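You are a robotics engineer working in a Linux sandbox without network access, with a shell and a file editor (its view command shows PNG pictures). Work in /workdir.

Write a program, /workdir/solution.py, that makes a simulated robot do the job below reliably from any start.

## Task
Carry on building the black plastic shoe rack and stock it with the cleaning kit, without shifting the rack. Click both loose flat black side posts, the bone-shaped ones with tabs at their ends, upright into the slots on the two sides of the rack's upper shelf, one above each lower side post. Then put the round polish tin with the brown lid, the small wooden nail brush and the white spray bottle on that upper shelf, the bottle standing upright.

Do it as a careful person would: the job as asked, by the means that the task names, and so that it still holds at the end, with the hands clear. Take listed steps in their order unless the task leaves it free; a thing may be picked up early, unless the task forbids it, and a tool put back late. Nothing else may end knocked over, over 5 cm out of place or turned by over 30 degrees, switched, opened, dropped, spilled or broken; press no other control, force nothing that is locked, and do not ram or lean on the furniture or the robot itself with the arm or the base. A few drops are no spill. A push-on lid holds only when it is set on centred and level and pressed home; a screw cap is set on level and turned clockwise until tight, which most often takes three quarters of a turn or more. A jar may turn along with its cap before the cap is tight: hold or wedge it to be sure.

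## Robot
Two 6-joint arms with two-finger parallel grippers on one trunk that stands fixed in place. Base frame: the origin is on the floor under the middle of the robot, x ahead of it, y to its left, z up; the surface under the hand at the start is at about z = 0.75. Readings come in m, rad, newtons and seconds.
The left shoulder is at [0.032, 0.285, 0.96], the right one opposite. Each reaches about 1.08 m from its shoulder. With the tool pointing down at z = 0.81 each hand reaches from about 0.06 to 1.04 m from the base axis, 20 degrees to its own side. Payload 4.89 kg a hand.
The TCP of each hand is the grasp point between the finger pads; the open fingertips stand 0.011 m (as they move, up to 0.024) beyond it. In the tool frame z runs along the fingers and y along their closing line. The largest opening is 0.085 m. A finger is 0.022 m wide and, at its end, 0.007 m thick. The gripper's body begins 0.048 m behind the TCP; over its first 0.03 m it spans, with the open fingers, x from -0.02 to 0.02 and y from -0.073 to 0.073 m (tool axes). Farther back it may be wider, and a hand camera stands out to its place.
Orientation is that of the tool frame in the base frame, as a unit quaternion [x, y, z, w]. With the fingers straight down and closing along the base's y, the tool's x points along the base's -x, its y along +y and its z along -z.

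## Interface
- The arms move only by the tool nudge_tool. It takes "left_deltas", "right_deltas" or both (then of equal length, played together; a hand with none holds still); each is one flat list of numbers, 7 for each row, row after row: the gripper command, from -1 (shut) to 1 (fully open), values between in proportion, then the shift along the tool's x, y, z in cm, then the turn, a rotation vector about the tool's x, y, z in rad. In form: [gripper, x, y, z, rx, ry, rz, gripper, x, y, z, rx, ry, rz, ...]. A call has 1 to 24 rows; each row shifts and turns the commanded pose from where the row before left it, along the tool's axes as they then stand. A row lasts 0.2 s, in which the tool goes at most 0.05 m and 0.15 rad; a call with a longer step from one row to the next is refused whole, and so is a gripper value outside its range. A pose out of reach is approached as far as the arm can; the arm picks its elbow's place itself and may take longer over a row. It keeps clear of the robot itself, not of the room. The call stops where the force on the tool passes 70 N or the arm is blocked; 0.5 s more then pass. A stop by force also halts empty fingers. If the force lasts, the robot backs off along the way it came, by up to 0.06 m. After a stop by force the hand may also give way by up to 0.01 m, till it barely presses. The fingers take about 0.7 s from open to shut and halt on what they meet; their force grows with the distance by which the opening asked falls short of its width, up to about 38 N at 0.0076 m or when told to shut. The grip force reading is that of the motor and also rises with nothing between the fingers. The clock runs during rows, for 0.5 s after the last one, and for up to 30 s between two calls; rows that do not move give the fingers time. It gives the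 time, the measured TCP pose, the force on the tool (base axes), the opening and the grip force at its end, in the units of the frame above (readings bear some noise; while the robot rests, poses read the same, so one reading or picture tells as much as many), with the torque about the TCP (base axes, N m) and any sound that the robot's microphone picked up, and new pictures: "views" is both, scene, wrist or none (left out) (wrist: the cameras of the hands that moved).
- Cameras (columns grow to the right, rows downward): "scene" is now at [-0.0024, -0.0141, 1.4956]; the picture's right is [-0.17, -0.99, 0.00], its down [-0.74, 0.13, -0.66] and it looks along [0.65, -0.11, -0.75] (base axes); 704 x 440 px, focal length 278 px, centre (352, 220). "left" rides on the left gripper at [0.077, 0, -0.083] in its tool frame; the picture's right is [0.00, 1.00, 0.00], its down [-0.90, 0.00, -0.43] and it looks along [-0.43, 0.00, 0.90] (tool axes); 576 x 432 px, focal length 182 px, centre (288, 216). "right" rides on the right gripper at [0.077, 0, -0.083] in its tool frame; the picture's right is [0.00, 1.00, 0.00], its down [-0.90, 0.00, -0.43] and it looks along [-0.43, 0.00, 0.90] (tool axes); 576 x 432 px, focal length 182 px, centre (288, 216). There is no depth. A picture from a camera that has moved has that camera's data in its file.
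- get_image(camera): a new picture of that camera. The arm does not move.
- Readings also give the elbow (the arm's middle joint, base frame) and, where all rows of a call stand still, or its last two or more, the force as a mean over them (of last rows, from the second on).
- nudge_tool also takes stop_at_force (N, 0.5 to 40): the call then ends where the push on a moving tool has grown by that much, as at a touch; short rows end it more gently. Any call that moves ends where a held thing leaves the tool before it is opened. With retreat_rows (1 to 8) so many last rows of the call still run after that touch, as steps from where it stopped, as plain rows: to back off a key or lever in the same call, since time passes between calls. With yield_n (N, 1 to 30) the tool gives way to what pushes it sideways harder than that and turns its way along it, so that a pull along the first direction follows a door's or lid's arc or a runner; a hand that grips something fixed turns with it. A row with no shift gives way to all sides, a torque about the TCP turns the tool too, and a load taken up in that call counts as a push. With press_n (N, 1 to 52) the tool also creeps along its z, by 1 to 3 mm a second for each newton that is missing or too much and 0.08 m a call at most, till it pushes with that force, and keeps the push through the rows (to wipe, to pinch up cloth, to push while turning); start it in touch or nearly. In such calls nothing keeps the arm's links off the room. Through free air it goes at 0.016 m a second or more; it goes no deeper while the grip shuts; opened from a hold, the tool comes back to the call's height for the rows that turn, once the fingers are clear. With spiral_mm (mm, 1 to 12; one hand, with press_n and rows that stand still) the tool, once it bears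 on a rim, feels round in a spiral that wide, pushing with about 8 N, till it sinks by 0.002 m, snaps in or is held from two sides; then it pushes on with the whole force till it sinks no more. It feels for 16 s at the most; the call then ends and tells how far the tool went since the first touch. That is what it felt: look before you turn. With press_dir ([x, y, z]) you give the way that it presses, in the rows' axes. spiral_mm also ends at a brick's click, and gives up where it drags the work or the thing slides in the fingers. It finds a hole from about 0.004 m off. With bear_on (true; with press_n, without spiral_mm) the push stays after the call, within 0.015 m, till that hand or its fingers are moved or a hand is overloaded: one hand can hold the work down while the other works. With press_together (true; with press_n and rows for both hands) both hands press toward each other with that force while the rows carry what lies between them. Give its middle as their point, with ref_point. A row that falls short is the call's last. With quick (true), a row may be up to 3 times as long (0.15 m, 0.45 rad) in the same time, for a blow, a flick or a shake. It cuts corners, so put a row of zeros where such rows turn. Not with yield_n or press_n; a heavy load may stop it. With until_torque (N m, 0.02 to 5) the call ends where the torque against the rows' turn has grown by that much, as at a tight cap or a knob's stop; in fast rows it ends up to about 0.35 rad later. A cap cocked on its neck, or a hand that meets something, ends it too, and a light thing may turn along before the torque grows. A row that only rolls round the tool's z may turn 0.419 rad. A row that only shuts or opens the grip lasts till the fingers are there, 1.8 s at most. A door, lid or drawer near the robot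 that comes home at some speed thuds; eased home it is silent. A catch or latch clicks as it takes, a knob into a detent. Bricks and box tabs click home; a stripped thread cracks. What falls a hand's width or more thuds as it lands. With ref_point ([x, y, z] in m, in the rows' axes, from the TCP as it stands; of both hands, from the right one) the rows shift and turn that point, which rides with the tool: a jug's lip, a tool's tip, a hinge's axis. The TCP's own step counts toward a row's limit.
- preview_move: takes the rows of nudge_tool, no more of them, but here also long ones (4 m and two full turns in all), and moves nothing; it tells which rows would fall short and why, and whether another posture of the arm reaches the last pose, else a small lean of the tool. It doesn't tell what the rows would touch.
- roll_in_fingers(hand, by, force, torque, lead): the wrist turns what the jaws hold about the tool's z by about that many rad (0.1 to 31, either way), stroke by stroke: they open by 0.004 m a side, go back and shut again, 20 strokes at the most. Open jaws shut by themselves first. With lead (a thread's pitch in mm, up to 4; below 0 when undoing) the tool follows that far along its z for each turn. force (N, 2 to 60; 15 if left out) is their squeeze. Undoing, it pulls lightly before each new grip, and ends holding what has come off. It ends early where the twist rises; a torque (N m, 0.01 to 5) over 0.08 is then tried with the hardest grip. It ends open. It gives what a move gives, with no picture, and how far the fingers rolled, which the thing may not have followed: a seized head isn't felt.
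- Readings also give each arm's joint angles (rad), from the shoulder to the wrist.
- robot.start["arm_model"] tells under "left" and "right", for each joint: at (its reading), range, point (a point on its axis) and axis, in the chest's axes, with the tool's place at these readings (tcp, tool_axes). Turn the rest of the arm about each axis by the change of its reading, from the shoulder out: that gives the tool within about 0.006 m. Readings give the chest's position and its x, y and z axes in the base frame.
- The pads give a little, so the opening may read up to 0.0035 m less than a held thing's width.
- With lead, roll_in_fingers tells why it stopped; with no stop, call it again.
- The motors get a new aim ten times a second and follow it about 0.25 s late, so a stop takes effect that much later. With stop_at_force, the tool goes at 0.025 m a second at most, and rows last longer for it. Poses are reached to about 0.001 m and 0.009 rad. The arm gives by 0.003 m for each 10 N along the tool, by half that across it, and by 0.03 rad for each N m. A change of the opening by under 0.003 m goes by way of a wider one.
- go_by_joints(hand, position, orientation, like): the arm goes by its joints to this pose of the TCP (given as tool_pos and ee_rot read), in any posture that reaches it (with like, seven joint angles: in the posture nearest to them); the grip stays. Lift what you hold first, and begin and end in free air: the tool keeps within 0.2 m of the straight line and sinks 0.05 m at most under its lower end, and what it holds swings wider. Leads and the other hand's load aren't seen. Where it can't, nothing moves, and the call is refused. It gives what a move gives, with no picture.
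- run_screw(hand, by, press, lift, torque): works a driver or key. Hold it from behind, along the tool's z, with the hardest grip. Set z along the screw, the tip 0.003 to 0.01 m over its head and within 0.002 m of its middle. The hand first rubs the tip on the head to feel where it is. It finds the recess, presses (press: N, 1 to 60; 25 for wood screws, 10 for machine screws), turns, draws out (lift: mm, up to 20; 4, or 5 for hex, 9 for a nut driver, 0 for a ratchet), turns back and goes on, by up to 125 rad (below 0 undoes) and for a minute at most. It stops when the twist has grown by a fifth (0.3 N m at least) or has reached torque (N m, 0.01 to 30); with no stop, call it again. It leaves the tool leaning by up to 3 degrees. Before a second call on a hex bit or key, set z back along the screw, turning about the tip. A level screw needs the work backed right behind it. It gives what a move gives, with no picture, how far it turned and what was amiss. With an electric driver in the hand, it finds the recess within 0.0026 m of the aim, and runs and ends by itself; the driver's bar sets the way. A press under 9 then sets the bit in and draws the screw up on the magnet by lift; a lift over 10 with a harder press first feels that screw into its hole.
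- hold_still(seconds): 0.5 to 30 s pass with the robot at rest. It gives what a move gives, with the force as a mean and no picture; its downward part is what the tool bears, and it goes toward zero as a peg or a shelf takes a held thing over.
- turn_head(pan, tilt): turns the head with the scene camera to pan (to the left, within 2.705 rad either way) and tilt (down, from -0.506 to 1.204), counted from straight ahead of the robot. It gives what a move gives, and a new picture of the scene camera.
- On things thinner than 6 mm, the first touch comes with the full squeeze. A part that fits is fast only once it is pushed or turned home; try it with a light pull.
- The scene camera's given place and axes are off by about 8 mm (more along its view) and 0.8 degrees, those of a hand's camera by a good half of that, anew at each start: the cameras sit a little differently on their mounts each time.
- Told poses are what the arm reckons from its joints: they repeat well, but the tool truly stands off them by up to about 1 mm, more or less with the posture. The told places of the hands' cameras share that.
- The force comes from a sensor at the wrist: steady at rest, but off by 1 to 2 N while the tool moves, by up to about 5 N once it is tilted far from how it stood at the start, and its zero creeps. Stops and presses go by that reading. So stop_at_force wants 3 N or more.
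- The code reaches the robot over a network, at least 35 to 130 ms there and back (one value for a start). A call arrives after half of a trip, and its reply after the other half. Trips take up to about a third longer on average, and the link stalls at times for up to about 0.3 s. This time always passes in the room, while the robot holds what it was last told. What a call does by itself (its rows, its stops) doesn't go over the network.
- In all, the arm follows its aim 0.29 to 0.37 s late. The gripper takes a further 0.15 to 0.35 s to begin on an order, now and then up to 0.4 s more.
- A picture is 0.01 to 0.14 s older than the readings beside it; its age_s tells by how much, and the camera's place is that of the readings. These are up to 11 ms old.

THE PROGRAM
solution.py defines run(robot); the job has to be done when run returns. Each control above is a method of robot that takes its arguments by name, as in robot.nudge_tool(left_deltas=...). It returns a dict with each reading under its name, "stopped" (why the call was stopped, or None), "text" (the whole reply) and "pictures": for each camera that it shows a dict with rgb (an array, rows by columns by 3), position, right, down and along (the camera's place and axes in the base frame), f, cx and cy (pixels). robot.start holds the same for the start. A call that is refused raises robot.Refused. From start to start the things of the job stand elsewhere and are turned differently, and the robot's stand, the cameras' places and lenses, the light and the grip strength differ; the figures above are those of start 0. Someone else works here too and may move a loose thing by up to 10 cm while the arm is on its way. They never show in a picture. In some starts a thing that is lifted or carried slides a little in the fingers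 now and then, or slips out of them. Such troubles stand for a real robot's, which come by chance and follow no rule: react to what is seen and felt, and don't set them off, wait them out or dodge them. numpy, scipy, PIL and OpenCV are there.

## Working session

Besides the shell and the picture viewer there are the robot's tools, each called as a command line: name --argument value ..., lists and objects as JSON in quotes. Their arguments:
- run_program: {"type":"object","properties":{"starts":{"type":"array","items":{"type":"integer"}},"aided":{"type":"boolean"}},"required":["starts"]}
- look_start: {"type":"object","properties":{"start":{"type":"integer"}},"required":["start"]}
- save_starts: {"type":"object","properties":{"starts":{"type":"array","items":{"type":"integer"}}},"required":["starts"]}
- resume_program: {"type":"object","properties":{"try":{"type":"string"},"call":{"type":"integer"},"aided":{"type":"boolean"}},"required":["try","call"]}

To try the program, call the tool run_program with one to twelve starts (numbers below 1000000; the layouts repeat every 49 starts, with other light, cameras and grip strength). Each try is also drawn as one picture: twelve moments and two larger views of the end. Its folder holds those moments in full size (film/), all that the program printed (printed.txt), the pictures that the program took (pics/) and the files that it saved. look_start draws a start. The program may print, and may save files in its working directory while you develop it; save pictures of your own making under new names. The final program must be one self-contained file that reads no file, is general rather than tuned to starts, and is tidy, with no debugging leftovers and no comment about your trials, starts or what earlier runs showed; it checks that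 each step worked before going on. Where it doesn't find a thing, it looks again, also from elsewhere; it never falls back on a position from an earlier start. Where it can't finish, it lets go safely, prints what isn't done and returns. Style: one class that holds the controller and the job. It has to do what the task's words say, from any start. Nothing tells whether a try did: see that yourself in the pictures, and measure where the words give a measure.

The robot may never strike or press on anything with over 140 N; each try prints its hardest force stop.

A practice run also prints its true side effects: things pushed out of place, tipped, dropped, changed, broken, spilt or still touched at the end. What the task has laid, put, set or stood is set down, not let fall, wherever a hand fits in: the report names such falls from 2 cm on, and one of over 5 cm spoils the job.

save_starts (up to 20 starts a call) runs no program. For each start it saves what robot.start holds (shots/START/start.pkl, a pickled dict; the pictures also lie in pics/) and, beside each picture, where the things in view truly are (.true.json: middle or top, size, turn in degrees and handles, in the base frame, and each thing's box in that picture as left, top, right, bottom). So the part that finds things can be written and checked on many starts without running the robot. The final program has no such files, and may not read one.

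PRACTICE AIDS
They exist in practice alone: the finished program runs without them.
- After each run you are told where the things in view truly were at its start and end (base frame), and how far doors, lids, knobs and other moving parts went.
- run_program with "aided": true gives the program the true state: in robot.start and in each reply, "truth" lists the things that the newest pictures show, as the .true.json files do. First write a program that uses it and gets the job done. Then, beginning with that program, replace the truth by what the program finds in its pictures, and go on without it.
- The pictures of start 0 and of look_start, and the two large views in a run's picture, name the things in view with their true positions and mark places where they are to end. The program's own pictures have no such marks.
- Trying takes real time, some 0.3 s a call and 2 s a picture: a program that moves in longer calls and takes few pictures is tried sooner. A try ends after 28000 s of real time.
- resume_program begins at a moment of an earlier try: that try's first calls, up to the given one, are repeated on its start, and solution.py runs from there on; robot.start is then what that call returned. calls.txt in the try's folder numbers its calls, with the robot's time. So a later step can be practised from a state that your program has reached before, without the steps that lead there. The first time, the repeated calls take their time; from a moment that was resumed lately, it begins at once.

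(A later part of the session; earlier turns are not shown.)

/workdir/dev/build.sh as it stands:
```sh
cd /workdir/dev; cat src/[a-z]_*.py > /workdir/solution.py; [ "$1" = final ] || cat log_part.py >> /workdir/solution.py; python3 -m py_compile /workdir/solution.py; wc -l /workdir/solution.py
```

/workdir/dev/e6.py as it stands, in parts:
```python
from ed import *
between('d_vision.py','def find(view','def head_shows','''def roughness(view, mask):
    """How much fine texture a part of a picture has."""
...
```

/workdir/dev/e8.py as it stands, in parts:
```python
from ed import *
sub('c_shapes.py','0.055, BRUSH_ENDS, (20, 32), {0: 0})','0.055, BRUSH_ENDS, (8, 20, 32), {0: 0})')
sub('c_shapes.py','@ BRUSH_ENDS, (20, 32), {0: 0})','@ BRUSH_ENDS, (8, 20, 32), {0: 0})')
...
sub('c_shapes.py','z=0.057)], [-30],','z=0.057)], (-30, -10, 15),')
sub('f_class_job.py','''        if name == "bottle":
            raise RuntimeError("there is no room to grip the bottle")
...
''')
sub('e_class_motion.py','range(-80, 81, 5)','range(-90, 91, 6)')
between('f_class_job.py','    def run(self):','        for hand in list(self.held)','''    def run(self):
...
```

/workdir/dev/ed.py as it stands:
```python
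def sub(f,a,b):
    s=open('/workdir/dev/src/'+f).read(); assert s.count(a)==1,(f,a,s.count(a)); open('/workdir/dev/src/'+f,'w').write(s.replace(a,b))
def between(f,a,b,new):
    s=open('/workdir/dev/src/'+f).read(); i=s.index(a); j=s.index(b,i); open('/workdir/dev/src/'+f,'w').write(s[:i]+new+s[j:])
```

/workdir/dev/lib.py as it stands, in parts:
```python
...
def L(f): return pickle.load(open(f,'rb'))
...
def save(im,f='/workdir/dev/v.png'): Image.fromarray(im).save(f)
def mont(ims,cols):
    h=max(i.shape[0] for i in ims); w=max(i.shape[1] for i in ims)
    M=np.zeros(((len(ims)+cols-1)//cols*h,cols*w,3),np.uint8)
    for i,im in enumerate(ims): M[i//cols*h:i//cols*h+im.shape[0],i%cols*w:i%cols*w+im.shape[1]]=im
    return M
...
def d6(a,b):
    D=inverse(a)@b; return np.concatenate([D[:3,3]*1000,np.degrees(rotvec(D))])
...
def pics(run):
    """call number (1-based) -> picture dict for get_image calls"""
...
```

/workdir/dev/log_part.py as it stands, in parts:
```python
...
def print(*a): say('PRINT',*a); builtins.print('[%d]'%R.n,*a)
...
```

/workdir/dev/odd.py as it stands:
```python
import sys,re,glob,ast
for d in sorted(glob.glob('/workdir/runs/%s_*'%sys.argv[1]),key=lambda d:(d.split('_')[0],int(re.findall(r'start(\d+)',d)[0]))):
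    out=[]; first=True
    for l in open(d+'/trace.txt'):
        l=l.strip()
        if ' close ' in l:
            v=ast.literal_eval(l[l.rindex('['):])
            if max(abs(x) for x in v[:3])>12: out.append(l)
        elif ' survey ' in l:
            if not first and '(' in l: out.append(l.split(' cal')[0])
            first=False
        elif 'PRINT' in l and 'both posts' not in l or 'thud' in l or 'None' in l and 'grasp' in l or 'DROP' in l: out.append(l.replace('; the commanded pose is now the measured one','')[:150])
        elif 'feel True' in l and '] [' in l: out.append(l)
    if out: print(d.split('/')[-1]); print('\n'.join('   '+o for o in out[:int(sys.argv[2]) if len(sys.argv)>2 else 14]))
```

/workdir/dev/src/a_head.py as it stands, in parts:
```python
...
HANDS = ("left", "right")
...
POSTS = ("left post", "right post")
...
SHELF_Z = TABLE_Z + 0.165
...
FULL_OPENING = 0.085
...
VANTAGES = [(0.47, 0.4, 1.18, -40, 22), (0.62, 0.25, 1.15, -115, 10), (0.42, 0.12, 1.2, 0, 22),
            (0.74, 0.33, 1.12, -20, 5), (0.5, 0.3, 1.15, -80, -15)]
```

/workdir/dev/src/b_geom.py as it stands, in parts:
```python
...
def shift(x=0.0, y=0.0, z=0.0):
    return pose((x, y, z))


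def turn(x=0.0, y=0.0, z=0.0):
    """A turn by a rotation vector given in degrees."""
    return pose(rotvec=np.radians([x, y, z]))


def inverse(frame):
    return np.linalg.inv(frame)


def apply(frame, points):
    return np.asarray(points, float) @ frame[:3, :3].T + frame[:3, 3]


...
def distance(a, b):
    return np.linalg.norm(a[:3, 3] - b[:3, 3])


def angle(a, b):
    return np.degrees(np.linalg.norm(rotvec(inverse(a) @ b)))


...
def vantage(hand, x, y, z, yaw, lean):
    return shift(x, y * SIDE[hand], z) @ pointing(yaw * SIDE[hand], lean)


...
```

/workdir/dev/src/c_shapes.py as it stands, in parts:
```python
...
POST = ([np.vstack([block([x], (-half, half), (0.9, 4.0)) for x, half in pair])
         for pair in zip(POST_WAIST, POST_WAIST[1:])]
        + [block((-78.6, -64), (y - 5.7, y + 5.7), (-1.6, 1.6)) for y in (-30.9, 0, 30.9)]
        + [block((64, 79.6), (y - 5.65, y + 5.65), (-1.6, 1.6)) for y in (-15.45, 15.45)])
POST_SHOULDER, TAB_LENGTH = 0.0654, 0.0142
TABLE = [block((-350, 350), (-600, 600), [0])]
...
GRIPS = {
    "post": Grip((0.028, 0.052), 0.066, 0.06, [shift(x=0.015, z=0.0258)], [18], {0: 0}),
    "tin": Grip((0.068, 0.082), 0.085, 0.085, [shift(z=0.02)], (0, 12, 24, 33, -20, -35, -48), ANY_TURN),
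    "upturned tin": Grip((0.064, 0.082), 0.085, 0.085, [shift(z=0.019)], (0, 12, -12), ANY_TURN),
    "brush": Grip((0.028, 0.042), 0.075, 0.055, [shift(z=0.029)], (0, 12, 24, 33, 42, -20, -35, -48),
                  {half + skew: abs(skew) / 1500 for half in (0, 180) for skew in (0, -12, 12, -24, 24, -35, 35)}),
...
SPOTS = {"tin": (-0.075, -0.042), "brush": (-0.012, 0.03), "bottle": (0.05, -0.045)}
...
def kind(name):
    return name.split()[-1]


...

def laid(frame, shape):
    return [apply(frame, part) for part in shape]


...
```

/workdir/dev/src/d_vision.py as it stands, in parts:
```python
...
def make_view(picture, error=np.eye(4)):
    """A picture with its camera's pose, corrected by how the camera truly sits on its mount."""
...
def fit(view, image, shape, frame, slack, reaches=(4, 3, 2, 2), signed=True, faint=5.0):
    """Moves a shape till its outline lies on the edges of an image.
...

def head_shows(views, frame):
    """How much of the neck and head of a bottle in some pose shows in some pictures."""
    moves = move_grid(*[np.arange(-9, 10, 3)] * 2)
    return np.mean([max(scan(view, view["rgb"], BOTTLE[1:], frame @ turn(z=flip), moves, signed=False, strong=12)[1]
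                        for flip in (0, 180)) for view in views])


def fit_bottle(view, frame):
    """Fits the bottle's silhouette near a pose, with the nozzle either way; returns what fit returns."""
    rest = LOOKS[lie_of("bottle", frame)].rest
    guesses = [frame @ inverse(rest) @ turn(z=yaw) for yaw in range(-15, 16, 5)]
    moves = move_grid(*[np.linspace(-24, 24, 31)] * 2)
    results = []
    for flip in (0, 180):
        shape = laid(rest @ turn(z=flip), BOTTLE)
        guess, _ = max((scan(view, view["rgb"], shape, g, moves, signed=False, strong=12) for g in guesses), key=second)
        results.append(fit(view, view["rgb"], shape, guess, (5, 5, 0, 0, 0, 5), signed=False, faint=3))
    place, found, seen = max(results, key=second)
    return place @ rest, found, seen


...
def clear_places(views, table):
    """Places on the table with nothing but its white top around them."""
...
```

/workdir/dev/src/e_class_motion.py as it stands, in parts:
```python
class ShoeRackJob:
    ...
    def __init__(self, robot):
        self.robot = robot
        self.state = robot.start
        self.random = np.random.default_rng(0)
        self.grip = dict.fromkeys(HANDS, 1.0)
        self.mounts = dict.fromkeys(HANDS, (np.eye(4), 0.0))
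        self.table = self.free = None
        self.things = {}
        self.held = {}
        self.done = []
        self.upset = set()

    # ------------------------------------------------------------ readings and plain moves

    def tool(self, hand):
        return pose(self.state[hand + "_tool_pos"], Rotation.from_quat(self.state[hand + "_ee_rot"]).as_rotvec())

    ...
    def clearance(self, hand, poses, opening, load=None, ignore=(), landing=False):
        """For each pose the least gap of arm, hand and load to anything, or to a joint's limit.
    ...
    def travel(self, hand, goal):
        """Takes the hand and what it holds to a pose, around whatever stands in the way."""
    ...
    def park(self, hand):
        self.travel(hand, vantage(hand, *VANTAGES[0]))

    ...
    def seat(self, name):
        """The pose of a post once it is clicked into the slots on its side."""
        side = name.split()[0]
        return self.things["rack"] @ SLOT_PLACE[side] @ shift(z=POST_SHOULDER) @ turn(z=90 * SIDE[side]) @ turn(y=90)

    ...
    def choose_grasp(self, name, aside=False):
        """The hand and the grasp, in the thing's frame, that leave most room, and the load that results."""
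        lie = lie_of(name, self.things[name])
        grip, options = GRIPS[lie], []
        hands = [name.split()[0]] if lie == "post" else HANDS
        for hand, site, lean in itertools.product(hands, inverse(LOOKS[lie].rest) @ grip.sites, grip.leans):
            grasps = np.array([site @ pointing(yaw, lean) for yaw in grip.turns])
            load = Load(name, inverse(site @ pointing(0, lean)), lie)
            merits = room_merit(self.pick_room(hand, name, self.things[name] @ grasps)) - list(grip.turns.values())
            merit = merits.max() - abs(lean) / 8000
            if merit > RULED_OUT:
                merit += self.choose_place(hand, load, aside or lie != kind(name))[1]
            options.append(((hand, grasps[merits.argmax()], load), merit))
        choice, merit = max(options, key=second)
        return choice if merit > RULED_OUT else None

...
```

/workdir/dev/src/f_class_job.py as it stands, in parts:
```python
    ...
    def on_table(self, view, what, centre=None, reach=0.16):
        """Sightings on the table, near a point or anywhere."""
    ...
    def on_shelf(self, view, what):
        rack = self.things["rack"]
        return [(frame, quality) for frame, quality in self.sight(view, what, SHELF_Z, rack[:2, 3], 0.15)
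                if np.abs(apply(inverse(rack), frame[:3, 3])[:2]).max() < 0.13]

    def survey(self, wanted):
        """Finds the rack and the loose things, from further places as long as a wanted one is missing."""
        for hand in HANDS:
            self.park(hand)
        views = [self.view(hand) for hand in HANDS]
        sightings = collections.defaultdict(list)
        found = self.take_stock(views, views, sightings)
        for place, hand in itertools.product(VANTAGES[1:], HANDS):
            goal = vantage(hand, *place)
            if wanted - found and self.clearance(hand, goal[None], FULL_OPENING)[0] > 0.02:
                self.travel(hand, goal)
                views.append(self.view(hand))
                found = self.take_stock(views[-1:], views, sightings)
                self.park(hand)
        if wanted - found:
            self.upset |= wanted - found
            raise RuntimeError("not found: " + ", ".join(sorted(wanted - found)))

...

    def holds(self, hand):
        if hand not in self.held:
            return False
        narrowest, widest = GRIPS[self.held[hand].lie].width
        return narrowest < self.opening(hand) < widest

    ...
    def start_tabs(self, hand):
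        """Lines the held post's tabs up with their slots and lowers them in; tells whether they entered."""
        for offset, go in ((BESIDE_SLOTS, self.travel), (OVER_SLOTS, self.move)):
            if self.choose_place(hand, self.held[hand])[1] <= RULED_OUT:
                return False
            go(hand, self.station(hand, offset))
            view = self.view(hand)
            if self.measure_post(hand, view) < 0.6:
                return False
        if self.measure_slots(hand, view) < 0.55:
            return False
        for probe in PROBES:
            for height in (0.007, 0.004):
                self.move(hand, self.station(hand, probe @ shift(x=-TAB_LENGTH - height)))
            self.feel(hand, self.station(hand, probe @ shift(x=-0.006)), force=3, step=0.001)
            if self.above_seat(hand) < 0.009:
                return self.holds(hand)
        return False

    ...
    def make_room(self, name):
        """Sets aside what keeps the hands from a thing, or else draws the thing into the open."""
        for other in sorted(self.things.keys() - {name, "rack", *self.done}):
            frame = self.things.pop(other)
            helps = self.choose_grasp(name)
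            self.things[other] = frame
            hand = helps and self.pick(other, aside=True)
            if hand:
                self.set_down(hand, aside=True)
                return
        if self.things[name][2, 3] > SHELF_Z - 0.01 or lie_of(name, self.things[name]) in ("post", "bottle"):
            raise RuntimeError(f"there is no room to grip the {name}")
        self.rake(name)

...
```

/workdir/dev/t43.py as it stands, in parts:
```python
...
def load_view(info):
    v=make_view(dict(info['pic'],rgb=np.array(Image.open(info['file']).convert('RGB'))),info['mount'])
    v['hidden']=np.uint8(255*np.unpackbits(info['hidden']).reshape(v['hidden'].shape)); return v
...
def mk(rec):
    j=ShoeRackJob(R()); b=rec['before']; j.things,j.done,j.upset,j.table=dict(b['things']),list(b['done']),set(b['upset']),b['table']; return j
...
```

View /workdir/dev/v.png

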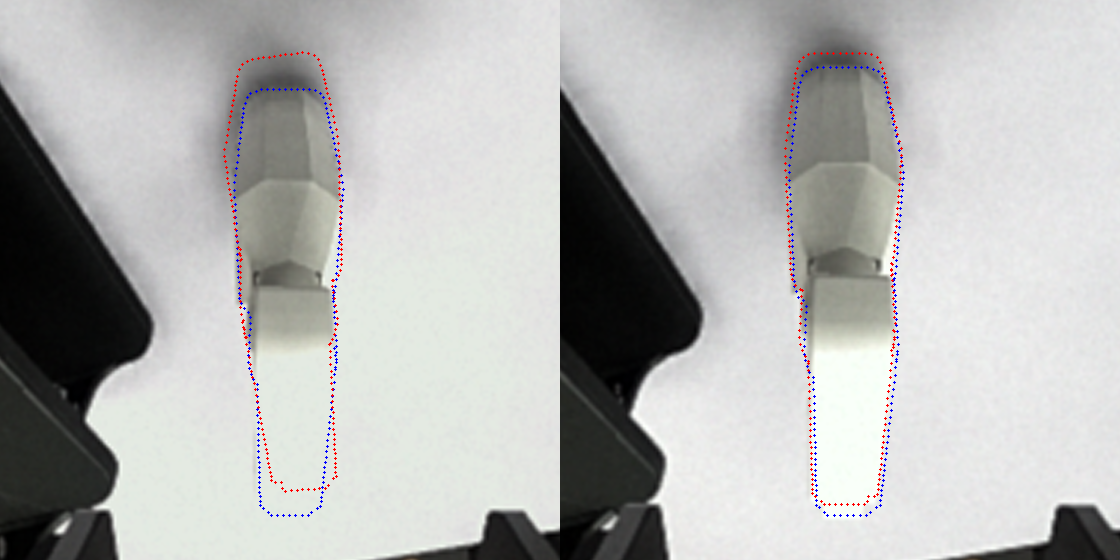

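```bash
cd /workdir/dev; cat > /tmp/e.py <<'E'
import sys; sys.path.insert(0,'/workdir/dev')
from ed import *
sub('d_vision.py','''        results.append(fit(view, view["rgb"], shape, guess, (5, 5, 0, 0, 0, 5), signed=False, faint=3))
''','''        results += [fit(view, view["rgb"], shape, start, (5, 5, 0, 0, 0, 5), signed=False, faint=3)
                    for start in (guess, frame @ inverse(rest))]
''')
sub('d_vision.py','''def head_shows(views, frame):''','''def likeliest(sightings, names):
    """The best sighting for each of some names, so that no two share a place."""
    found = {}
    for name, frame, _ in sorted(((name, *seen) for name in names for seen in sightings[name]), key=lambda s: -s[2]):
        if name not in found and all(distance(frame, other) > 0.035 for other in found.values()):
            found[name] = frame
    return found


def head_shows(views, frame):''')
sub('e_class_motion.py','''        self.upset = set()
''','''        self.upset = set()
        self.missed = {}
''')
sub('e_class_motion.py','''        grip, options = GRIPS[lie], []
''','''        grip, options = GRIPS[lie], []
        variety = 0.01 if self.in_doubt(name, self.things[name]) else 0
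''')
sub('e_class_motion.py','''            merit = merits.max() - abs(lean) / 8000
''','''            merit = merits.max() - abs(lean) / 8000 - self.random.uniform(0, variety)
''')
between('f_class_job.py','    def survey(self, wanted):','    def holds(self, hand):','''    def in_doubt(self, name, frame):
        """Whether a close look has already failed to find a thing in some place."""
        return name in self.missed and distance(frame, self.missed[name]) < 0.03

    def survey(self, wanted):
        """Finds the rack and the loose things, from further places while a wanted one is missing or in doubt."""
        for hand in HANDS:
            self.park(hand)
        views = [self.view(hand) for hand in HANDS]
        sightings = collections.defaultdict(list)
        found = self.take_stock(views, views, sightings)
        for place, hand in itertools.product(VANTAGES[1:], HANDS):
            if wanted <= found and not any(self.in_doubt(name, self.things[name]) for name in wanted):
                break
            goal = vantage(hand, *place)
            if self.clearance(hand, goal[None], FULL_OPENING)[0] > 0.02:
                self.travel(hand, goal)
                views.append(self.view(hand))
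                found = self.take_stock(views[-1:], views, sightings)
                self.park(hand)
        if wanted - found:
            self.upset |= wanted - found
            raise RuntimeError("not found: " + ", ".join(sorted(wanted - found)))

    def take_stock(self, fresh, views, sightings):
        """Adds what the fresh ones of some views show to the sightings and notes the best; returns the names found.

        A thing that was put on the shelf and now shows on the table counts as not done.
        """
        if self.table is None:
            frame, quality = max(map(find_table, fresh), key=second)
            if quality < 0.3:
                return set()
            self.table, fresh = apply(frame, TABLE[0][[0, -1]])[:, :2], views
        self.free = clear_places(views, self.table)
        sightings["rack"] += [sighting for view in fresh for sighting in self.on_table(view, "rack")]
        if sightings["rack"]:
            rack = max(sightings["rack"], key=second)[0]
            if "rack" not in self.things or distance(rack, self.things["rack"]) > 0.02:
                self.things["rack"] = rack
        if "rack" not in self.things:
            return set()
        loose = [name for name in POSTS if name not in self.done]
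        for view in fresh:
            for name in SPOTS:
                sightings[name] += self.on_table(view, name) + ([] if loose else self.on_shelf(view, name))
            posts = self.on_table(view, "post") if loose else []
            for name in loose:
                sightings[name] += posts
        found = likeliest(sightings, SPOTS)
        if "bottle" in found:
            found["bottle"], _ = max(sightings["bottle"], key=lambda seen: seen[1] * head_shows(views, seen[0]) ** 6)
        posts = sorted(likeliest(sightings, loose).values(), key=lambda frame: -frame[1, 3])
        if len(posts) == len(loose):
            found.update(zip(loose, posts))
        for name, frame in found.items():
            if name in self.done and not is_on_shelf(frame) and not self.in_doubt(name, frame):
                self.done.remove(name)
            if name not in self.done:
                self.things[name] = frame
        return {"rack", *found}

    def look_closely(self, hand, name):
        """Measures a thing from nearby."""
        view, old = self.view(hand), self.things[name]
        if name == "bottle":
            frame, found, seen = fit_bottle(view, old)
            sightings = [(frame, found)] if found > (0.6 if old[2, 2] > 0.9 else 0.45) and seen > 0.4 else []
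        elif is_on_shelf(old):
            sightings = self.on_shelf(view, kind(name))
        else:
            sightings = self.on_table(view, kind(name), old[:2, 3])
        if not sightings:
            self.missed[name] = old
            raise RuntimeError(f"the {name} is not where it was")
        frame = sightings[0][0]
        if name in SPOTS and abs(frame[2, 2]) > 0.9 and angle(frame, old) > 90:
            frame = frame @ turn(z=180)
        self.things[name] = frame

''')
sub('f_class_job.py','if self.things[name][2, 3] > SHELF_Z - 0.01 or lie_of','if is_on_shelf(self.things[name]) or lie_of')
sub('c_shapes.py','''def laid(frame, shape):''','''def is_on_shelf(frame):
    return frame[2, 3] > SHELF_Z - 0.01


def laid(frame, shape):''')
E
python3 /tmp/e.py; sh build.sh; cat > t46.py <<'E'
from t43 import *
def one(run):
    out=[]
    for r in L(run+'/views.pkl'):
        j=mk(r); j.mounts={}
        if r['kind']=='survey':
            if 'start61' in run and r['n']>100: continue
            vs=[load_view(i) for i in r['views']]; done=list(j.done)
            f=j.take_stock(vs,vs,collections.defaultdict(list))
            d={n:round(distance(j.things[n],F)*1000) for n,F in r['things'].items() if n in j.things and (distance(j.things[n],F)>.002)}
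            if d or j.done!=done or r['found']-f: out.append((r['n'],d,done,j.done,r['found']-f))
        elif r['name']=='bottle' and 'views' in r:
            F,f,s=fit_bottle(load_view(r['views'][0]),r['old'])
            if r['new'] is None or distance(F,r['new'])>.002: out.append((r['n'],'bottle',round(f,2),d6(r['old'],F)[[0,1,5]],None if r['new'] is None else d6(r['old'],r['new'])[[0,1,5]]))
    return os.path.basename(run),out
if __name__=='__main__':
    from multiprocessing import Pool
    with Pool(2) as p:
        for n,o in p.imap(one,[os.path.dirname(f) for f in sorted(glob.glob('/workdir/runs/*/views.pkl'))]):
            for x in o: print(n,*x,flush=True)
E
export OMP_NUM_THREADS=1 OPENBLAS_NUM_THREADS=1; time timeout 570 python3 t46.py
```

```text
1321 /workdir/solution.py
023_start52 103 bottle 0.88 [-1.957  0.082 -0.62 ] [ 0.324  0.088 -0.733]
023_start97 106 bottle 0.76 [-0.038  1.882  2.361] [-3.641  1.838  3.377]
024_start111 107 bottle 0.87 [-0.788  3.03   1.871] [3.646 3.075 1.23 ]
024_start111 119 bottle 0.81 [-0.404  3.058  2.242] [5.547 3.158 1.662]
024_start51 93 bottle 0.9 [ 1.474  1.73  -0.283] [ 6.237  1.713 -0.309]
024_start53 91 bottle 0.76 [ 3.36  -0.842 -2.363] [-2.089 -0.745 -2.41 ]
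024_start57 95 bottle 0.61 [ 0.802  0.946 -0.709] None
024_start57 102 bottle 0.83 [ 0.893  1.332 -0.527] [7.13  1.389 0.092]
024_start59 91 bottle 0.88 [0.208 0.979 0.558] [4.982 0.892 0.778]
024_start61 71 {'tin': 370} ['left post', 'right post', 'tin'] ['left post', 'right post', 'tin'] set()
024_start61 94 {'tin': 371} ['left post', 'right post', 'tin'] ['left post', 'right post', 'tin'] set()
024_start65 108 bottle 0.78 [-1.426  0.17   0.304] [3.223 0.226 1.281]
real	4m33.769s
user	8m36.782s
sys	0m1.003s
```

run_program --starts '[110,67,68,69,70,71,72,73,74,75,76,77]'

```text
start 110: the program ran to its end; ended at 262 s after 109 calls; force stops 0; side effects: none; picture: runs/025_start110/film.png
truly, at the start (base frame, m): middle rack shelf middle [0.792, -0.027, 0.906], turned -88.0 degrees; brown shoe polish tin middle [0.62, 0.42, 0.76], turned -90.0 degrees; middle rack shelf top [0.792, -0.027, 0.915], turned -88.0 degrees; nail brush middle [0.642, 0.242, 0.767], turned -21.0 degrees; shoe cleaner spray bottle middle [0.451, -0.146, 0.872], turned 158.0 degrees; lower side post middle [0.734, 0.092, 0.832], turned -88.0 degrees; brown polish lid middle [0.62, 0.42, 0.769], turned -90.0 degrees; loose side post middle [0.439, 0.293, 0.754], turned -80.0 degrees
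truly, at the end (base frame, m): middle rack shelf middle [0.792, -0.027, 0.906], turned -88.0 degrees; brown shoe polish tin middle [0.716, -0.072, 0.925], turned 138.0 degrees; middle rack shelf top [0.792, -0.027, 0.915], turned -88.0 degrees; nail brush middle [0.792, 0.003, 0.932], turned -13.0 degrees; shoe cleaner spray bottle middle [0.854, -0.086, 1.037], turned -178.0 degrees; loose side post middle [0.742, -0.15, 0.98], turned -88.0 degrees; loose side post middle [0.734, 0.092, 0.98], turned -88.0 degrees
truly, parts that move: spray trigger turns from 0 (shut) to 20 (open) degrees: -0 at the start, -0 to -0 on the way, -0 at the end
[109] both posts are clicked in and the kit is on the shelf

start 67: the program ran to its end; ended at 287 s after 109 calls; force stops 0; side effects: none; picture: runs/025_start67/film.png
truly, at the start (base frame, m): middle rack shelf middle [0.792, -0.077, 0.906], turned -88.0 degrees; brown shoe polish tin middle [0.62, 0.37, 0.76], turned -90.0 degrees; middle rack shelf top [0.792, -0.077, 0.915], turned -88.0 degrees; nail brush middle [0.765, 0.335, 0.767], turned 98.0 degrees; shoe cleaner spray bottle middle [0.316, -0.069, 0.872], turned -96.0 degrees; spray trigger middle [0.318, -0.042, 0.948], turned to -0.0 degrees (shut 0.0, open 20.0); brown polish lid middle [0.62, 0.37, 0.769], turned -90.0 degrees
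truly, at the end (base frame, m): middle rack shelf middle [0.793, -0.078, 0.906], turned -88.0 degrees; brown shoe polish tin middle [0.72, -0.121, 0.925], turned 170.0 degrees; middle rack shelf top [0.793, -0.078, 0.915], turned -88.0 degrees; nail brush middle [0.779, -0.034, 0.932], turned 122.0 degrees; shoe cleaner spray bottle middle [0.836, -0.127, 1.037], turned 32.0 degrees; loose side post middle [0.743, -0.201, 0.98], turned -88.0 degrees; spray trigger middle [0.814, -0.141, 1.113], turned to -0.0 degrees (shut 0.0, open 20.0); brown polish lid middle [0.72, -0.121, 0.934], turned 170.0 degrees
truly, parts that move: spray trigger turns from 0 (shut) to 20 (open) degrees: -0 at the start, -0 to -0 on the way, -0 at the end
[109] both posts are clicked in and the kit is on the shelf

start 68: the program ran to its end; ended at 300 s after 117 calls; force stops 0; side effects: none; picture: runs/025_start68/film.png
truly, at the start (base frame, m): middle rack shelf middle [0.892, -0.127, 0.906], turned -88.0 degrees; brown shoe polish tin middle [0.72, 0.32, 0.76], turned -90.0 degrees; middle rack shelf top [0.892, -0.127, 0.915], turned -88.0 degrees; nail brush middle [0.767, 0.159, 0.767], turned -126.0 degrees; shoe cleaner spray bottle middle [0.438, -0.2, 0.872], turned -162.0 degrees; spray trigger middle [0.463, -0.192, 0.948], turned to -0.0 degrees (shut 0.0, open 20.0)
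truly, at the end (base frame, m): middle rack shelf middle [0.892, -0.127, 0.906], turned -88.0 degrees; brown shoe polish tin middle [0.82, -0.172, 0.925], turned 136.0 degrees; middle rack shelf top [0.892, -0.127, 0.915], turned -88.0 degrees; nail brush middle [0.88, -0.098, 0.932], turned -178.0 degrees; shoe cleaner spray bottle middle [0.939, -0.175, 1.037], turned 31.0 degrees; loose side post middle [0.842, -0.251, 0.98], turned -88.0 degrees
truly, parts that move: spray trigger turns from 0 (shut) to 20 (open) degrees: -0 at the start, -0 to -0 on the way, -0 at the end
[76] the fingers met something on the way to the brush
[117] both posts are clicked in and the kit is on the shelf

start 69: the program ran to its end; ended at 276 s after 108 calls; force stops 0; side effects: none; picture: runs/025_start69/film.png
truly, at the start (base frame, m): middle rack shelf middle [0.892, -0.127, 0.906], turned -88.0 degrees; brown shoe polish tin middle [0.72, 0.32, 0.76], turned -90.0 degrees; middle rack shelf top [0.892, -0.127, 0.915], turned -88.0 degrees; nail brush middle [0.824, 0.282, 0.767], turned 26.0 degrees; shoe cleaner spray bottle middle [0.62, -0.218, 0.872], turned 174.0 degrees; spray trigger middle [0.647, -0.221, 0.948], turned to -0.0 degrees (shut 0.0, open 20.0)
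truly, at the end (base frame, m): middle rack shelf middle [0.892, -0.126, 0.906], turned -88.0 degrees; brown shoe polish tin middle [0.819, -0.171, 0.925], turned 108.0 degrees; middle rack shelf top [0.892, -0.126, 0.915], turned -88.0 degrees; nail brush middle [0.879, -0.095, 0.932], turned -178.0 degrees; shoe cleaner spray bottle middle [0.947, -0.169, 1.037], turned -163.0 degrees; loose side post middle [0.842, -0.249, 0.98], turned -87.0 degrees
truly, parts that move: spray trigger turns from 0 (shut) to 20 (open) degrees: -0 at the start, -0 to -0 on the way, -0 at the end
[108] both posts are clicked in and the kit is on the shelf

start 70: the program ran to its end; ended at 308 s after 121 calls; force stops 0; side effects: none; picture: runs/025_start70/film.png
truly, at the start (base frame, m): middle rack shelf middle [0.892, -0.027, 0.906], turned -88.0 degrees; brown shoe polish tin middle [0.72, 0.42, 0.76], turned -90.0 degrees; middle rack shelf top [0.892, -0.027, 0.915], turned -88.0 degrees; nail brush middle [0.712, 0.289, 0.767], turned -158.0 degrees; shoe cleaner spray bottle middle [0.518, 0.154, 0.872], turned 149.0 degrees; spray trigger middle [0.541, 0.14, 0.948], turned to -0.0 degrees (shut 0.0, open 20.0)
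truly, at the end (base frame, m): middle rack shelf middle [0.892, -0.027, 0.906], turned -88.0 degrees; brown shoe polish tin middle [0.82, -0.072, 0.925], turned -147.0 degrees; middle rack shelf top [0.892, -0.027, 0.915], turned -88.0 degrees; nail brush middle [0.88, 0.003, 0.932], turned 2.0 degrees; shoe cleaner spray bottle middle [0.937, -0.073, 1.037], turned 17.0 degrees
truly, parts that move: spray trigger turns from 0 (shut) to 20 (open) degrees: -0 at the start, -0 to -0 on the way, -0 at the end
[77] the fingers met something on the way to the brush
[121] both posts are clicked in and the kit is on the shelf

start 71: the program ran to its end; ended at 271 s after 109 calls; force stops 0; side effects: none; picture: runs/025_start71/film.png
truly, at the start (base frame, m): middle rack shelf middle [0.842, -0.127, 0.906], turned -88.0 degrees; brown shoe polish tin middle [0.67, 0.32, 0.76], turned -90.0 degrees; middle rack shelf top [0.842, -0.127, 0.915], turned -88.0 degrees; nail brush middle [0.923, 0.196, 0.767], turned 151.0 degrees; shoe cleaner spray bottle middle [0.469, 0.003, 0.872], turned -87.0 degrees; spray trigger middle [0.467, 0.03, 0.948], turned to -0.0 degrees (shut 0.0, open 20.0); loose side post middle [0.487, -0.365, 0.754], turned 110.0 degrees; lower side post middle [0.791, -0.25, 0.832], turned -88.0 degrees
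truly, at the end (base frame, m): middle rack shelf middle [0.843, -0.127, 0.906], turned -88.0 degrees; brown shoe polish tin middle [0.77, -0.171, 0.925], turned -148.0 degrees; middle rack shelf top [0.843, -0.127, 0.915], turned -88.0 degrees; nail brush middle [0.827, -0.097, 0.932], turned 167.0 degrees; shoe cleaner spray bottle middle [0.904, -0.169, 1.037], turned -163.0 degrees; loose side post middle [0.793, -0.251, 0.98], turned -88.0 degrees; brown polish lid middle [0.77, -0.171, 0.934], turned -148.0 degrees
truly, parts that move: spray trigger turns from 0 (shut) to 20 (open) degrees: -0 at the start, -0 to -0 on the way, -0 at the end
[109] both posts are clicked in and the kit is on the shelf

start 72: the program ran to its end; ended at 261 s after 105 calls; force stops 0; side effects: none; picture: runs/025_start72/film.png
truly, at the start (base frame, m): middle rack shelf middle [0.842, -0.027, 0.906], turned -88.0 degrees; brown shoe polish tin middle [0.67, 0.42, 0.76], turned -90.0 degrees; middle rack shelf top [0.842, -0.027, 0.915], turned -88.0 degrees; nail brush middle [0.946, 0.174, 0.767], turned 50.0 degrees; shoe cleaner spray bottle middle [0.384, -0.039, 0.872], turned -116.0 degrees; spray trigger middle [0.395, -0.016, 0.948], turned to -0.0 degrees (shut 0.0, open 20.0)
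truly, at the end (base frame, m): middle rack shelf middle [0.842, -0.027, 0.906], turned -88.0 degrees; brown shoe polish tin middle [0.768, -0.071, 0.925], turned 151.0 degrees; middle rack shelf top [0.842, -0.027, 0.915], turned -88.0 degrees; nail brush middle [0.831, 0.005, 0.932], turned -178.0 degrees; shoe cleaner spray bottle middle [0.903, -0.068, 1.037], turned -163.0 degrees
truly, parts that move: spray trigger turns from 0 (shut) to 20 (open) degrees: -0 at the start, -0 to -0 on the way, -0 at the end
[105] both posts are clicked in and the kit is on the shelf

start 73: the program ran to its end; ended at 273 s after 109 calls; force stops 0; side effects: none; picture: runs/025_start73/film.png
truly, at the start (base frame, m): middle rack shelf middle [0.792, -0.077, 0.906], turned -88.0 degrees; brown shoe polish tin middle [0.62, 0.37, 0.76], turned -90.0 degrees; middle rack shelf top [0.792, -0.077, 0.915], turned -88.0 degrees; nail brush middle [0.617, 0.243, 0.767], turned 103.0 degrees; shoe cleaner spray bottle middle [0.558, 0.085, 0.872], turned -138.0 degrees; spray trigger middle [0.578, 0.102, 0.948], turned to -0.0 degrees (shut 0.0, open 20.0); lower side post middle [0.741, -0.2, 0.832], turned -88.0 degrees
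truly, at the end (base frame, m): middle rack shelf middle [0.792, -0.077, 0.906], turned -88.0 degrees; brown shoe polish tin middle [0.719, -0.12, 0.925], turned 109.0 degrees; middle rack shelf top [0.792, -0.077, 0.915], turned -88.0 degrees; nail brush middle [0.779, -0.033, 0.932], turned -58.0 degrees; shoe cleaner spray bottle middle [0.853, -0.116, 1.037], turned -149.0 degrees; loose side post middle [0.742, -0.2, 0.98], turned -88.0 degrees; brown polish lid middle [0.719, -0.12, 0.934], turned 109.0 degrees
truly, parts that move: spray trigger turns from 0 (shut) to 20 (open) degrees: -0 at the start, -0 to -0 on the way, -0 at the end
[109] both posts are clicked in and the kit is on the shelf

start 74: the program ran to its end; ended at 315 s after 121 calls; force stops 0; side effects: none; picture: runs/025_start74/film.png
truly, at the start (base frame, m): middle rack shelf middle [0.842, -0.027, 0.906], turned -88.0 degrees; brown shoe polish tin middle [0.67, 0.42, 0.76], turned -90.0 degrees; middle rack shelf top [0.842, -0.027, 0.915], turned -88.0 degrees; nail brush middle [0.656, 0.261, 0.767], turned -134.0 degrees; shoe cleaner spray bottle middle [0.399, -0.126, 0.872], turned 85.0 degrees; spray trigger middle [0.397, -0.152, 0.948], turned to -0.0 degrees (shut 0.0, open 20.0)
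truly, at the end (base frame, m): middle rack shelf middle [0.842, -0.027, 0.906], turned -88.0 degrees; brown shoe polish tin middle [0.769, -0.072, 0.925], turned -161.0 degrees; middle rack shelf top [0.842, -0.027, 0.915], turned -88.0 degrees; nail brush middle [0.829, 0.002, 0.932], turned -178.0 degrees; shoe cleaner spray bottle middle [0.905, -0.068, 1.037], turned -163.0 degrees
truly, parts that move: spray trigger turns from 0 (shut) to 20 (open) degrees: -0 at the start, -0 to -0 on the way, -0 at the end
[121] both posts are clicked in and the kit is on the shelf

start 75: the program ran to its end; ended at 264 s after 105 calls; force stops 0; side effects: none; picture: runs/025_start75/film.png
truly, at the start (base frame, m): middle rack shelf middle [0.842, -0.077, 0.906], turned -88.0 degrees; brown shoe polish tin middle [0.67, 0.37, 0.76], turned -90.0 degrees; middle rack shelf top [0.842, -0.077, 0.915], turned -88.0 degrees; nail brush middle [0.862, 0.152, 0.767], turned -4.0 degrees; shoe cleaner spray bottle middle [0.487, -0.065, 0.872], turned -153.0 degrees; spray trigger middle [0.51, -0.053, 0.948], turned to -0.0 degrees (shut 0.0, open 20.0); loose side post middle [0.487, -0.315, 0.754], turned 110.0 degrees; lower side post middle [0.791, -0.2, 0.832], turned -88.0 degrees
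truly, at the end (base frame, m): middle rack shelf middle [0.842, -0.077, 0.906], turned -88.0 degrees; brown shoe polish tin middle [0.768, -0.122, 0.925], turned -148.0 degrees; middle rack shelf top [0.842, -0.077, 0.915], turned -88.0 degrees; nail brush middle [0.828, -0.047, 0.932], turned 2.0 degrees; shoe cleaner spray bottle middle [0.9, -0.119, 1.037], turned -163.0 degrees; loose side post middle [0.792, -0.2, 0.98], turned -87.0 degrees
truly, parts that move: spray trigger turns from 0 (shut) to 20 (open) degrees: -0 at the start, -0 to -0 on the way, -0 at the end
[105] both posts are clicked in and the kit is on the shelf

start 76: the program ran to its end; ended at 277 s after 110 calls; force stops 0; side effects: none; picture: runs/025_start76/film.png
truly, at the start (base frame, m): middle rack shelf middle [0.792, -0.077, 0.906], turned -88.0 degrees; brown shoe polish tin middle [0.62, 0.37, 0.76], turned -90.0 degrees; middle rack shelf top [0.792, -0.077, 0.915], turned -88.0 degrees; nail brush middle [0.678, 0.215, 0.767], turned 128.0 degrees; shoe cleaner spray bottle middle [0.525, -0.129, 0.872], turned 95.0 degrees; spray trigger middle [0.527, -0.155, 0.948], turned to -0.0 degrees (shut 0.0, open 20.0); lower side post middle [0.741, -0.2, 0.832], turned -88.0 degrees
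truly, at the end (base frame, m): middle rack shelf middle [0.792, -0.077, 0.906], turned -88.0 degrees; brown shoe polish tin middle [0.717, -0.12, 0.925], turned 167.0 degrees; middle rack shelf top [0.792, -0.077, 0.915], turned -88.0 degrees; nail brush middle [0.779, -0.046, 0.932], turned 107.0 degrees; shoe cleaner spray bottle middle [0.851, -0.113, 1.037], turned -133.0 degrees; loose side post middle [0.741, -0.199, 0.98], turned -88.0 degrees; brown polish lid middle [0.717, -0.12, 0.934], turned 167.0 degrees
truly, parts that move: spray trigger turns from 0 (shut) to 20 (open) degrees: -0 at the start, -0 to -0 on the way, -0 at the end
[110] both posts are clicked in and the kit is on the shelf

start 77: the program ran to its end; ended at 267 s after 106 calls; force stops 0; side effects: none; picture: runs/025_start77/film.png
truly, at the start (base frame, m): middle rack shelf middle [0.842, -0.077, 0.906], turned -88.0 degrees; brown shoe polish tin middle [0.67, 0.37, 0.76], turned -90.0 degrees; middle rack shelf top [0.842, -0.077, 0.915], turned -88.0 degrees; nail brush middle [0.95, 0.324, 0.767], turned -63.0 degrees; shoe cleaner spray bottle middle [0.596, -0.088, 0.872], turned 162.0 degrees; spray trigger middle [0.621, -0.096, 0.948], turned to -0.0 degrees (shut 0.0, open 20.0)
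truly, at the end (base frame, m): middle rack shelf middle [0.843, -0.076, 0.906], turned -88.0 degrees; brown shoe polish tin middle [0.77, -0.119, 0.925], turned -145.0 degrees; middle rack shelf top [0.843, -0.076, 0.915], turned -88.0 degrees; nail brush middle [0.829, -0.046, 0.932], turned 2.0 degrees; shoe cleaner spray bottle middle [0.896, -0.117, 1.037], turned -164.0 degrees; loose side post middle [0.792, -0.199, 0.98], turned -89.0 degrees
truly, parts that move: spray trigger turns from 0 (shut) to 20 (open) degrees: -0 at the start, -0 to -0 on the way, -0 at the end
[106] both posts are clicked in and the kit is on the shelf
```

```bash
cd /workdir; cp -r dev/src dev/src_v2; python3 dev/odd.py 025 9 | cut -c1-170; echo; for d in runs/025_*; do echo $(basename $d) snaps $(grep -c snap $d/trace.txt) $(grep "let go \[" $d/trace.txt | sed 's/.*let go \[\([^,]*\),.*/\1/' | tr '\n' ' ') $(grep standing $d/trace.txt | awk '{print $4}' | tr '\n' ' '); done; sed -n '/grasp brush/,$p' runs/025_start68/trace.txt | cut -c1-150 | head -9; grep -n "grasp" runs/025_start74/trace.txt | cut -c1-100
```

```text
025_start68
   [76 188s] PRINT the fingers met something on the way to the brush
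   [82 198s] survey brush(715.3 172.2 750.0 | 70.7)
025_start70
   [77 189s] PRINT the fingers met something on the way to the brush
   [83 199s] survey brush(682.4 220.7 750.0 | 20.3)
025_start76
   [20 48s] feel True [7.2, -0.3, -2.1] [-13.5, -0.3, -0.2, -0.1, -0.0, -0.1]

025_start110 snaps 2 -0.3 -0.5 0.80 0.85
025_start67 snaps 2 -0.7 0.3 0.80 0.84
025_start68 snaps 2 -0.3 -0.7 0.80 0.81
025_start69 snaps 2 -0.3 -1.4 0.68 0.76
025_start70 snaps 2 -0.2 -0.6 0.59 0.82
025_start71 snaps 2 -0.5 -0.8 0.81 0.85
025_start72 snaps 2 -0.4 -0.5 0.83 0.83
025_start73 snaps 2 -0.6 -0.9 0.76 0.78
025_start74 snaps 2 -0.9 -0.7 0.76 0.74
025_start75 snaps 2 -1.2 0.0 0.81 0.80
025_start76 snaps 2 -0.8 -0.8 0.73 0.75
025_start77 snaps 2 1.5 4.4 0.70 0.80
[71 171s] grasp brush ('right', 'brush', 12, 0)
[73 182s] close brush (767.8 158.8 750.0 | 53.9) [0.6, 0.4, 0.0, 0.0, 0.0, 0.3]
[76 188s]    !  stopped in row 9 (right hand): the force on the tool changed by as much as was asked; the commanded pose now lies on the row's line, a
[76 188s] feel True [-0.5, -0.1, -21.9] 
[76 188s] PRINT the fingers met something on the way to the brush
[78 192s] feel False [0.2, -0.6, 0.7] 
[82 198s] survey brush(715.3 172.2 750.0 | 70.7) cal [0.89, 0.92]
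[82 198s] grasp brush ('right', 'brush', 12, 0)
[84 211s] close brush (714.7 173.6 750.0 | 70.5) [1.2, 1.1, 0.0, 0.0, 0.0, -0.2]
2:[7 22s] grasp left post ('left', 'post', 18, 0)
14:[36 94s] grasp right post ('right', 'post', 18, 0)
26:[64 160s] grasp tin ('left', 'tin', 12, 15)
34:[84 214s] grasp brush ('left', 'brush', 12, 0)
42:[104 271s] grasp bottle ('right', 'bottle', 32, 180)
```

View /workdir/runs/025_start72/film.png

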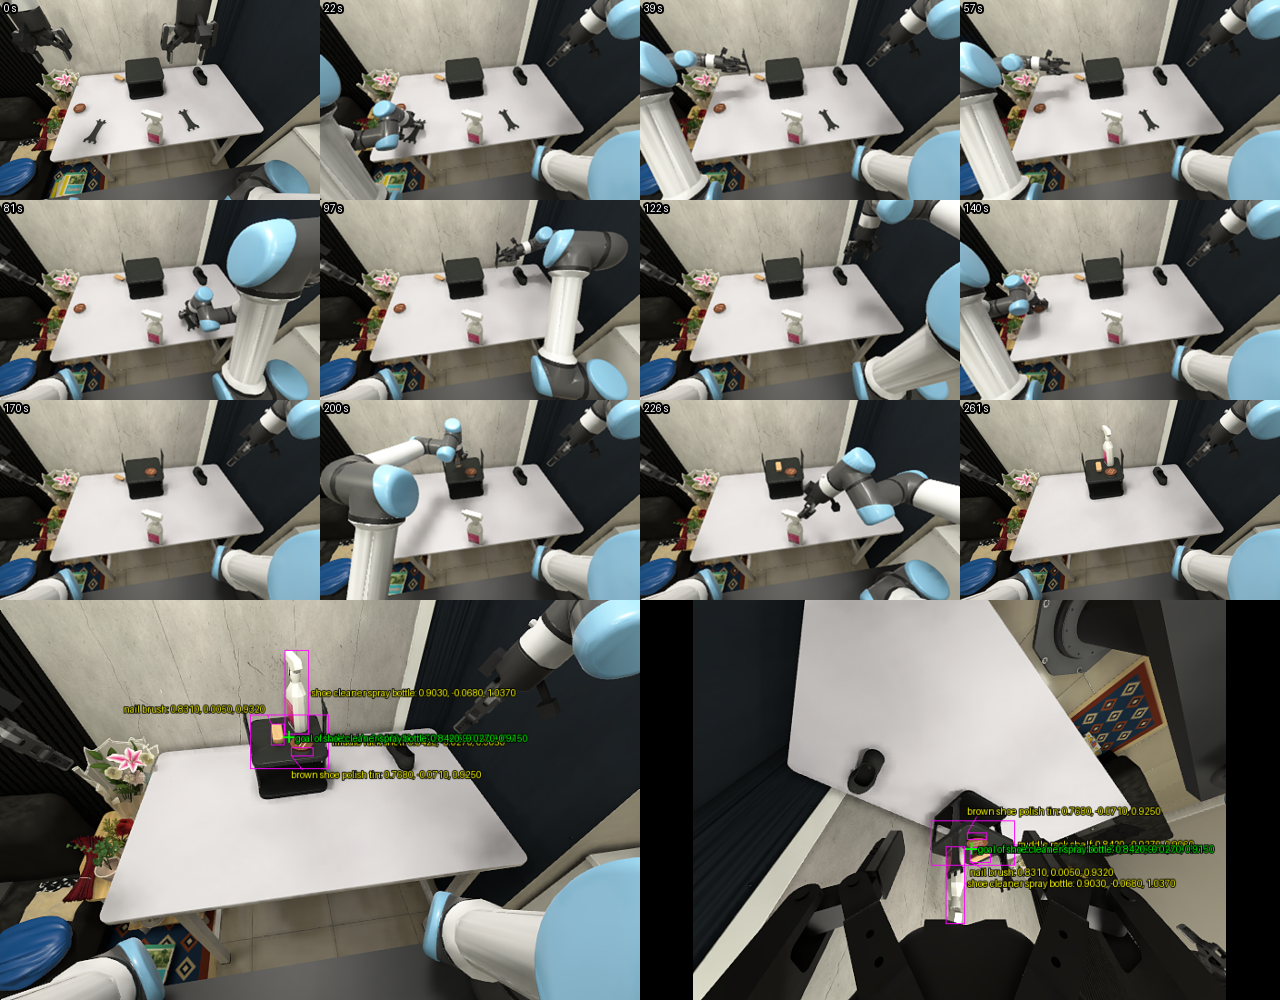

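```bash
cd /workdir; for k in standing slots inhand bottlefit; do echo $k $(grep -h "] $k " runs/019*/trace.txt runs/02[0345]*/trace.txt | wc -l) $(grep -h "] $k " runs/019*/trace.txt runs/02[0345]*/trace.txt | awk '{print $4}' | sort -n | head -10 | tr '\n' ' '); done; grep -H "] standing 0.[56]" runs/02[345]*/trace.txt | cut -c6-120; cat > dev/t47.py <<'E'
from lib import *
ims=[]
for run,ns in (('025_start70',0),('025_start69',0)):
    log,P=pics('/workdir/runs/'+run)
    n=[int(l[1:].split()[0]) for l in open('/workdir/runs/'+run+'/trace.txt') if 'standing' in l][ns]
    ims.append(np.uint8(255*(np.clip(make_view(P[n])['rgb'],0,255)/255)**.7))
save(mont(ims,2))
E
cd dev; python3 t47.py
```

```text
standing 94 0.59 0.63 0.63 0.66 0.68 0.68 0.68 0.68 0.70 0.70
slots 94 0.95 0.95 0.98 1.00 1.00 1.00 1.00 1.00 1.00 1.00
inhand 302 0.73 0.76 0.77 0.78 0.78 0.78 0.78 0.78 0.79 0.79
bottlefit 102 0.51 0.68 0.72 0.72 0.73 0.73 0.73 0.75 0.75 0.75
023_start46/trace.txt:[26 57s] standing 0.63 1.00 [0.5, -0.0, -1.3, 0.9, -0.2, 0.0]
023_start56/trace.txt:[25 57s] standing 0.68 1.00 [0.0, -0.8, 1.3, -0.4, -0.7, -0.5]
024_start65/trace.txt:[26 57s] standing 0.68 1.00 [-0.1, 0.1, -0.0, -0.6, -1.0, 0.4]
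024_start65/trace.txt:[51 115s] standing 0.68 1.00 [0.2, 0.6, 0.5, 0.4, -1.1, 0.3]
025_start69/trace.txt:[25 58s] standing 0.68 1.00 [0.1, 0.2, 0.2, -0.1, -0.3, -0.2]
025_start70/trace.txt:[26 60s] standing 0.59 1.00 [-0.4, -0.6, 1.5, 0.1, -0.9, -0.1]
```

View /workdir/dev/v.png

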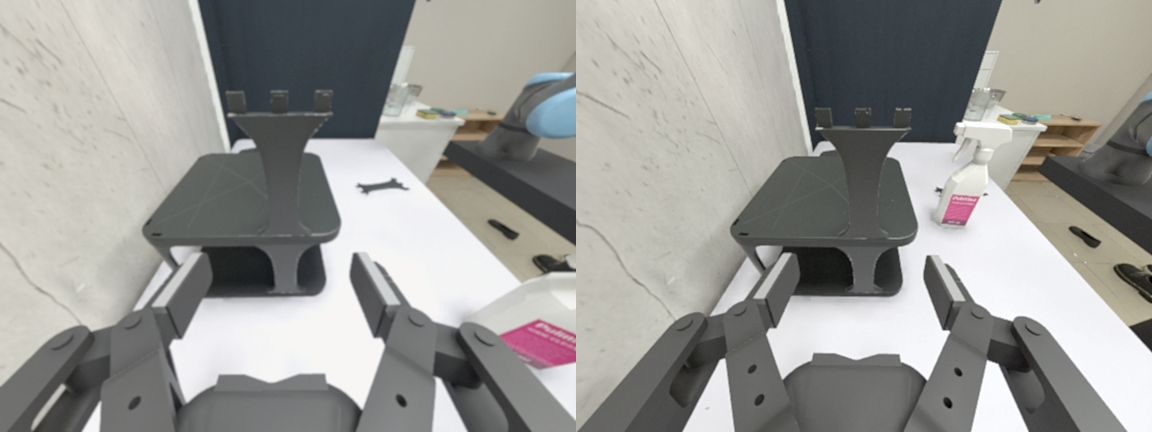

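```bash
cd /workdir/dev; cat > t48.py <<'E'
from t43 import *
T,N=[],[]
for f in sorted(glob.glob('/workdir/runs/*/views.pkl')):
    run=os.path.dirname(f); recs=[r for r in L(f) if r['kind']=='survey' and len(r['before']['done'])>=2]
    if not recs: continue
    log,P=pics(run); r=recs[0]; mounts={('left' if 'left' in i['file'][-10:] else 'right'):i['mount'] for i in r['views']}
    ns=[int(l[1:].split()[0]) for l in open(run+'/trace.txt') if 'standing' in l]
    for n,name in zip(ns,POSTS):
        v=make_view(P[n],mounts[P[n]['hand']]); S=r['before']['things'][name]
        g=lambda F: fit(v,v['rgb'],POST,F,(1,)*6,signed=False,faint=3)[1]
        T.append(g(S)); N+=[g(S@shift(y=d)) for d in (-.085,.085)]+[g(S@shift(x=-.01)),g(S@shift(x=POST_SHOULDER)@turn(y=20)@shift(x=-POST_SHOULDER))]
N=np.array(N).reshape(-1,4)
print(np.percentile(T,[0,10,50]).round(2)); print(np.percentile(N,[50,90,100],axis=0).round(2))
E
python3 t48.py
```

```text
[0.63 0.7  0.79]
[[0.3  0.34 0.44 0.38]
 [0.44 0.5  0.53 0.43]
 [0.51 0.52 0.58 0.48]]
```

```bash
cd /workdir/dev; cat > /tmp/e.py <<'E'
import sys; sys.path.insert(0,'/workdir/dev')
from ed import *
sub('f_class_job.py','''        view = self.view(hand)
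        if fit(view, view["rgb"], POST, self.seat(name), (1, 1, 1, 1, 1, 1), signed=False, faint=3)[1] < 0.5:
            raise RuntimeError(f"the {name} does not stand in its slots")
''','''        for rise in (0, 0.04, 0.04):
            self.travel(hand, shift(z=rise) @ self.tool(hand))
            view = self.view(hand)
            if fit(view, view["rgb"], POST, self.seat(name), (1, 1, 1, 1, 1, 1), signed=False, faint=3)[1] > 0.5:
                return
        raise RuntimeError(f"the {name} does not stand in its slots")
''')
E
python3 /tmp/e.py; sh build.sh
```

```text
1324 /workdir/solution.py
```

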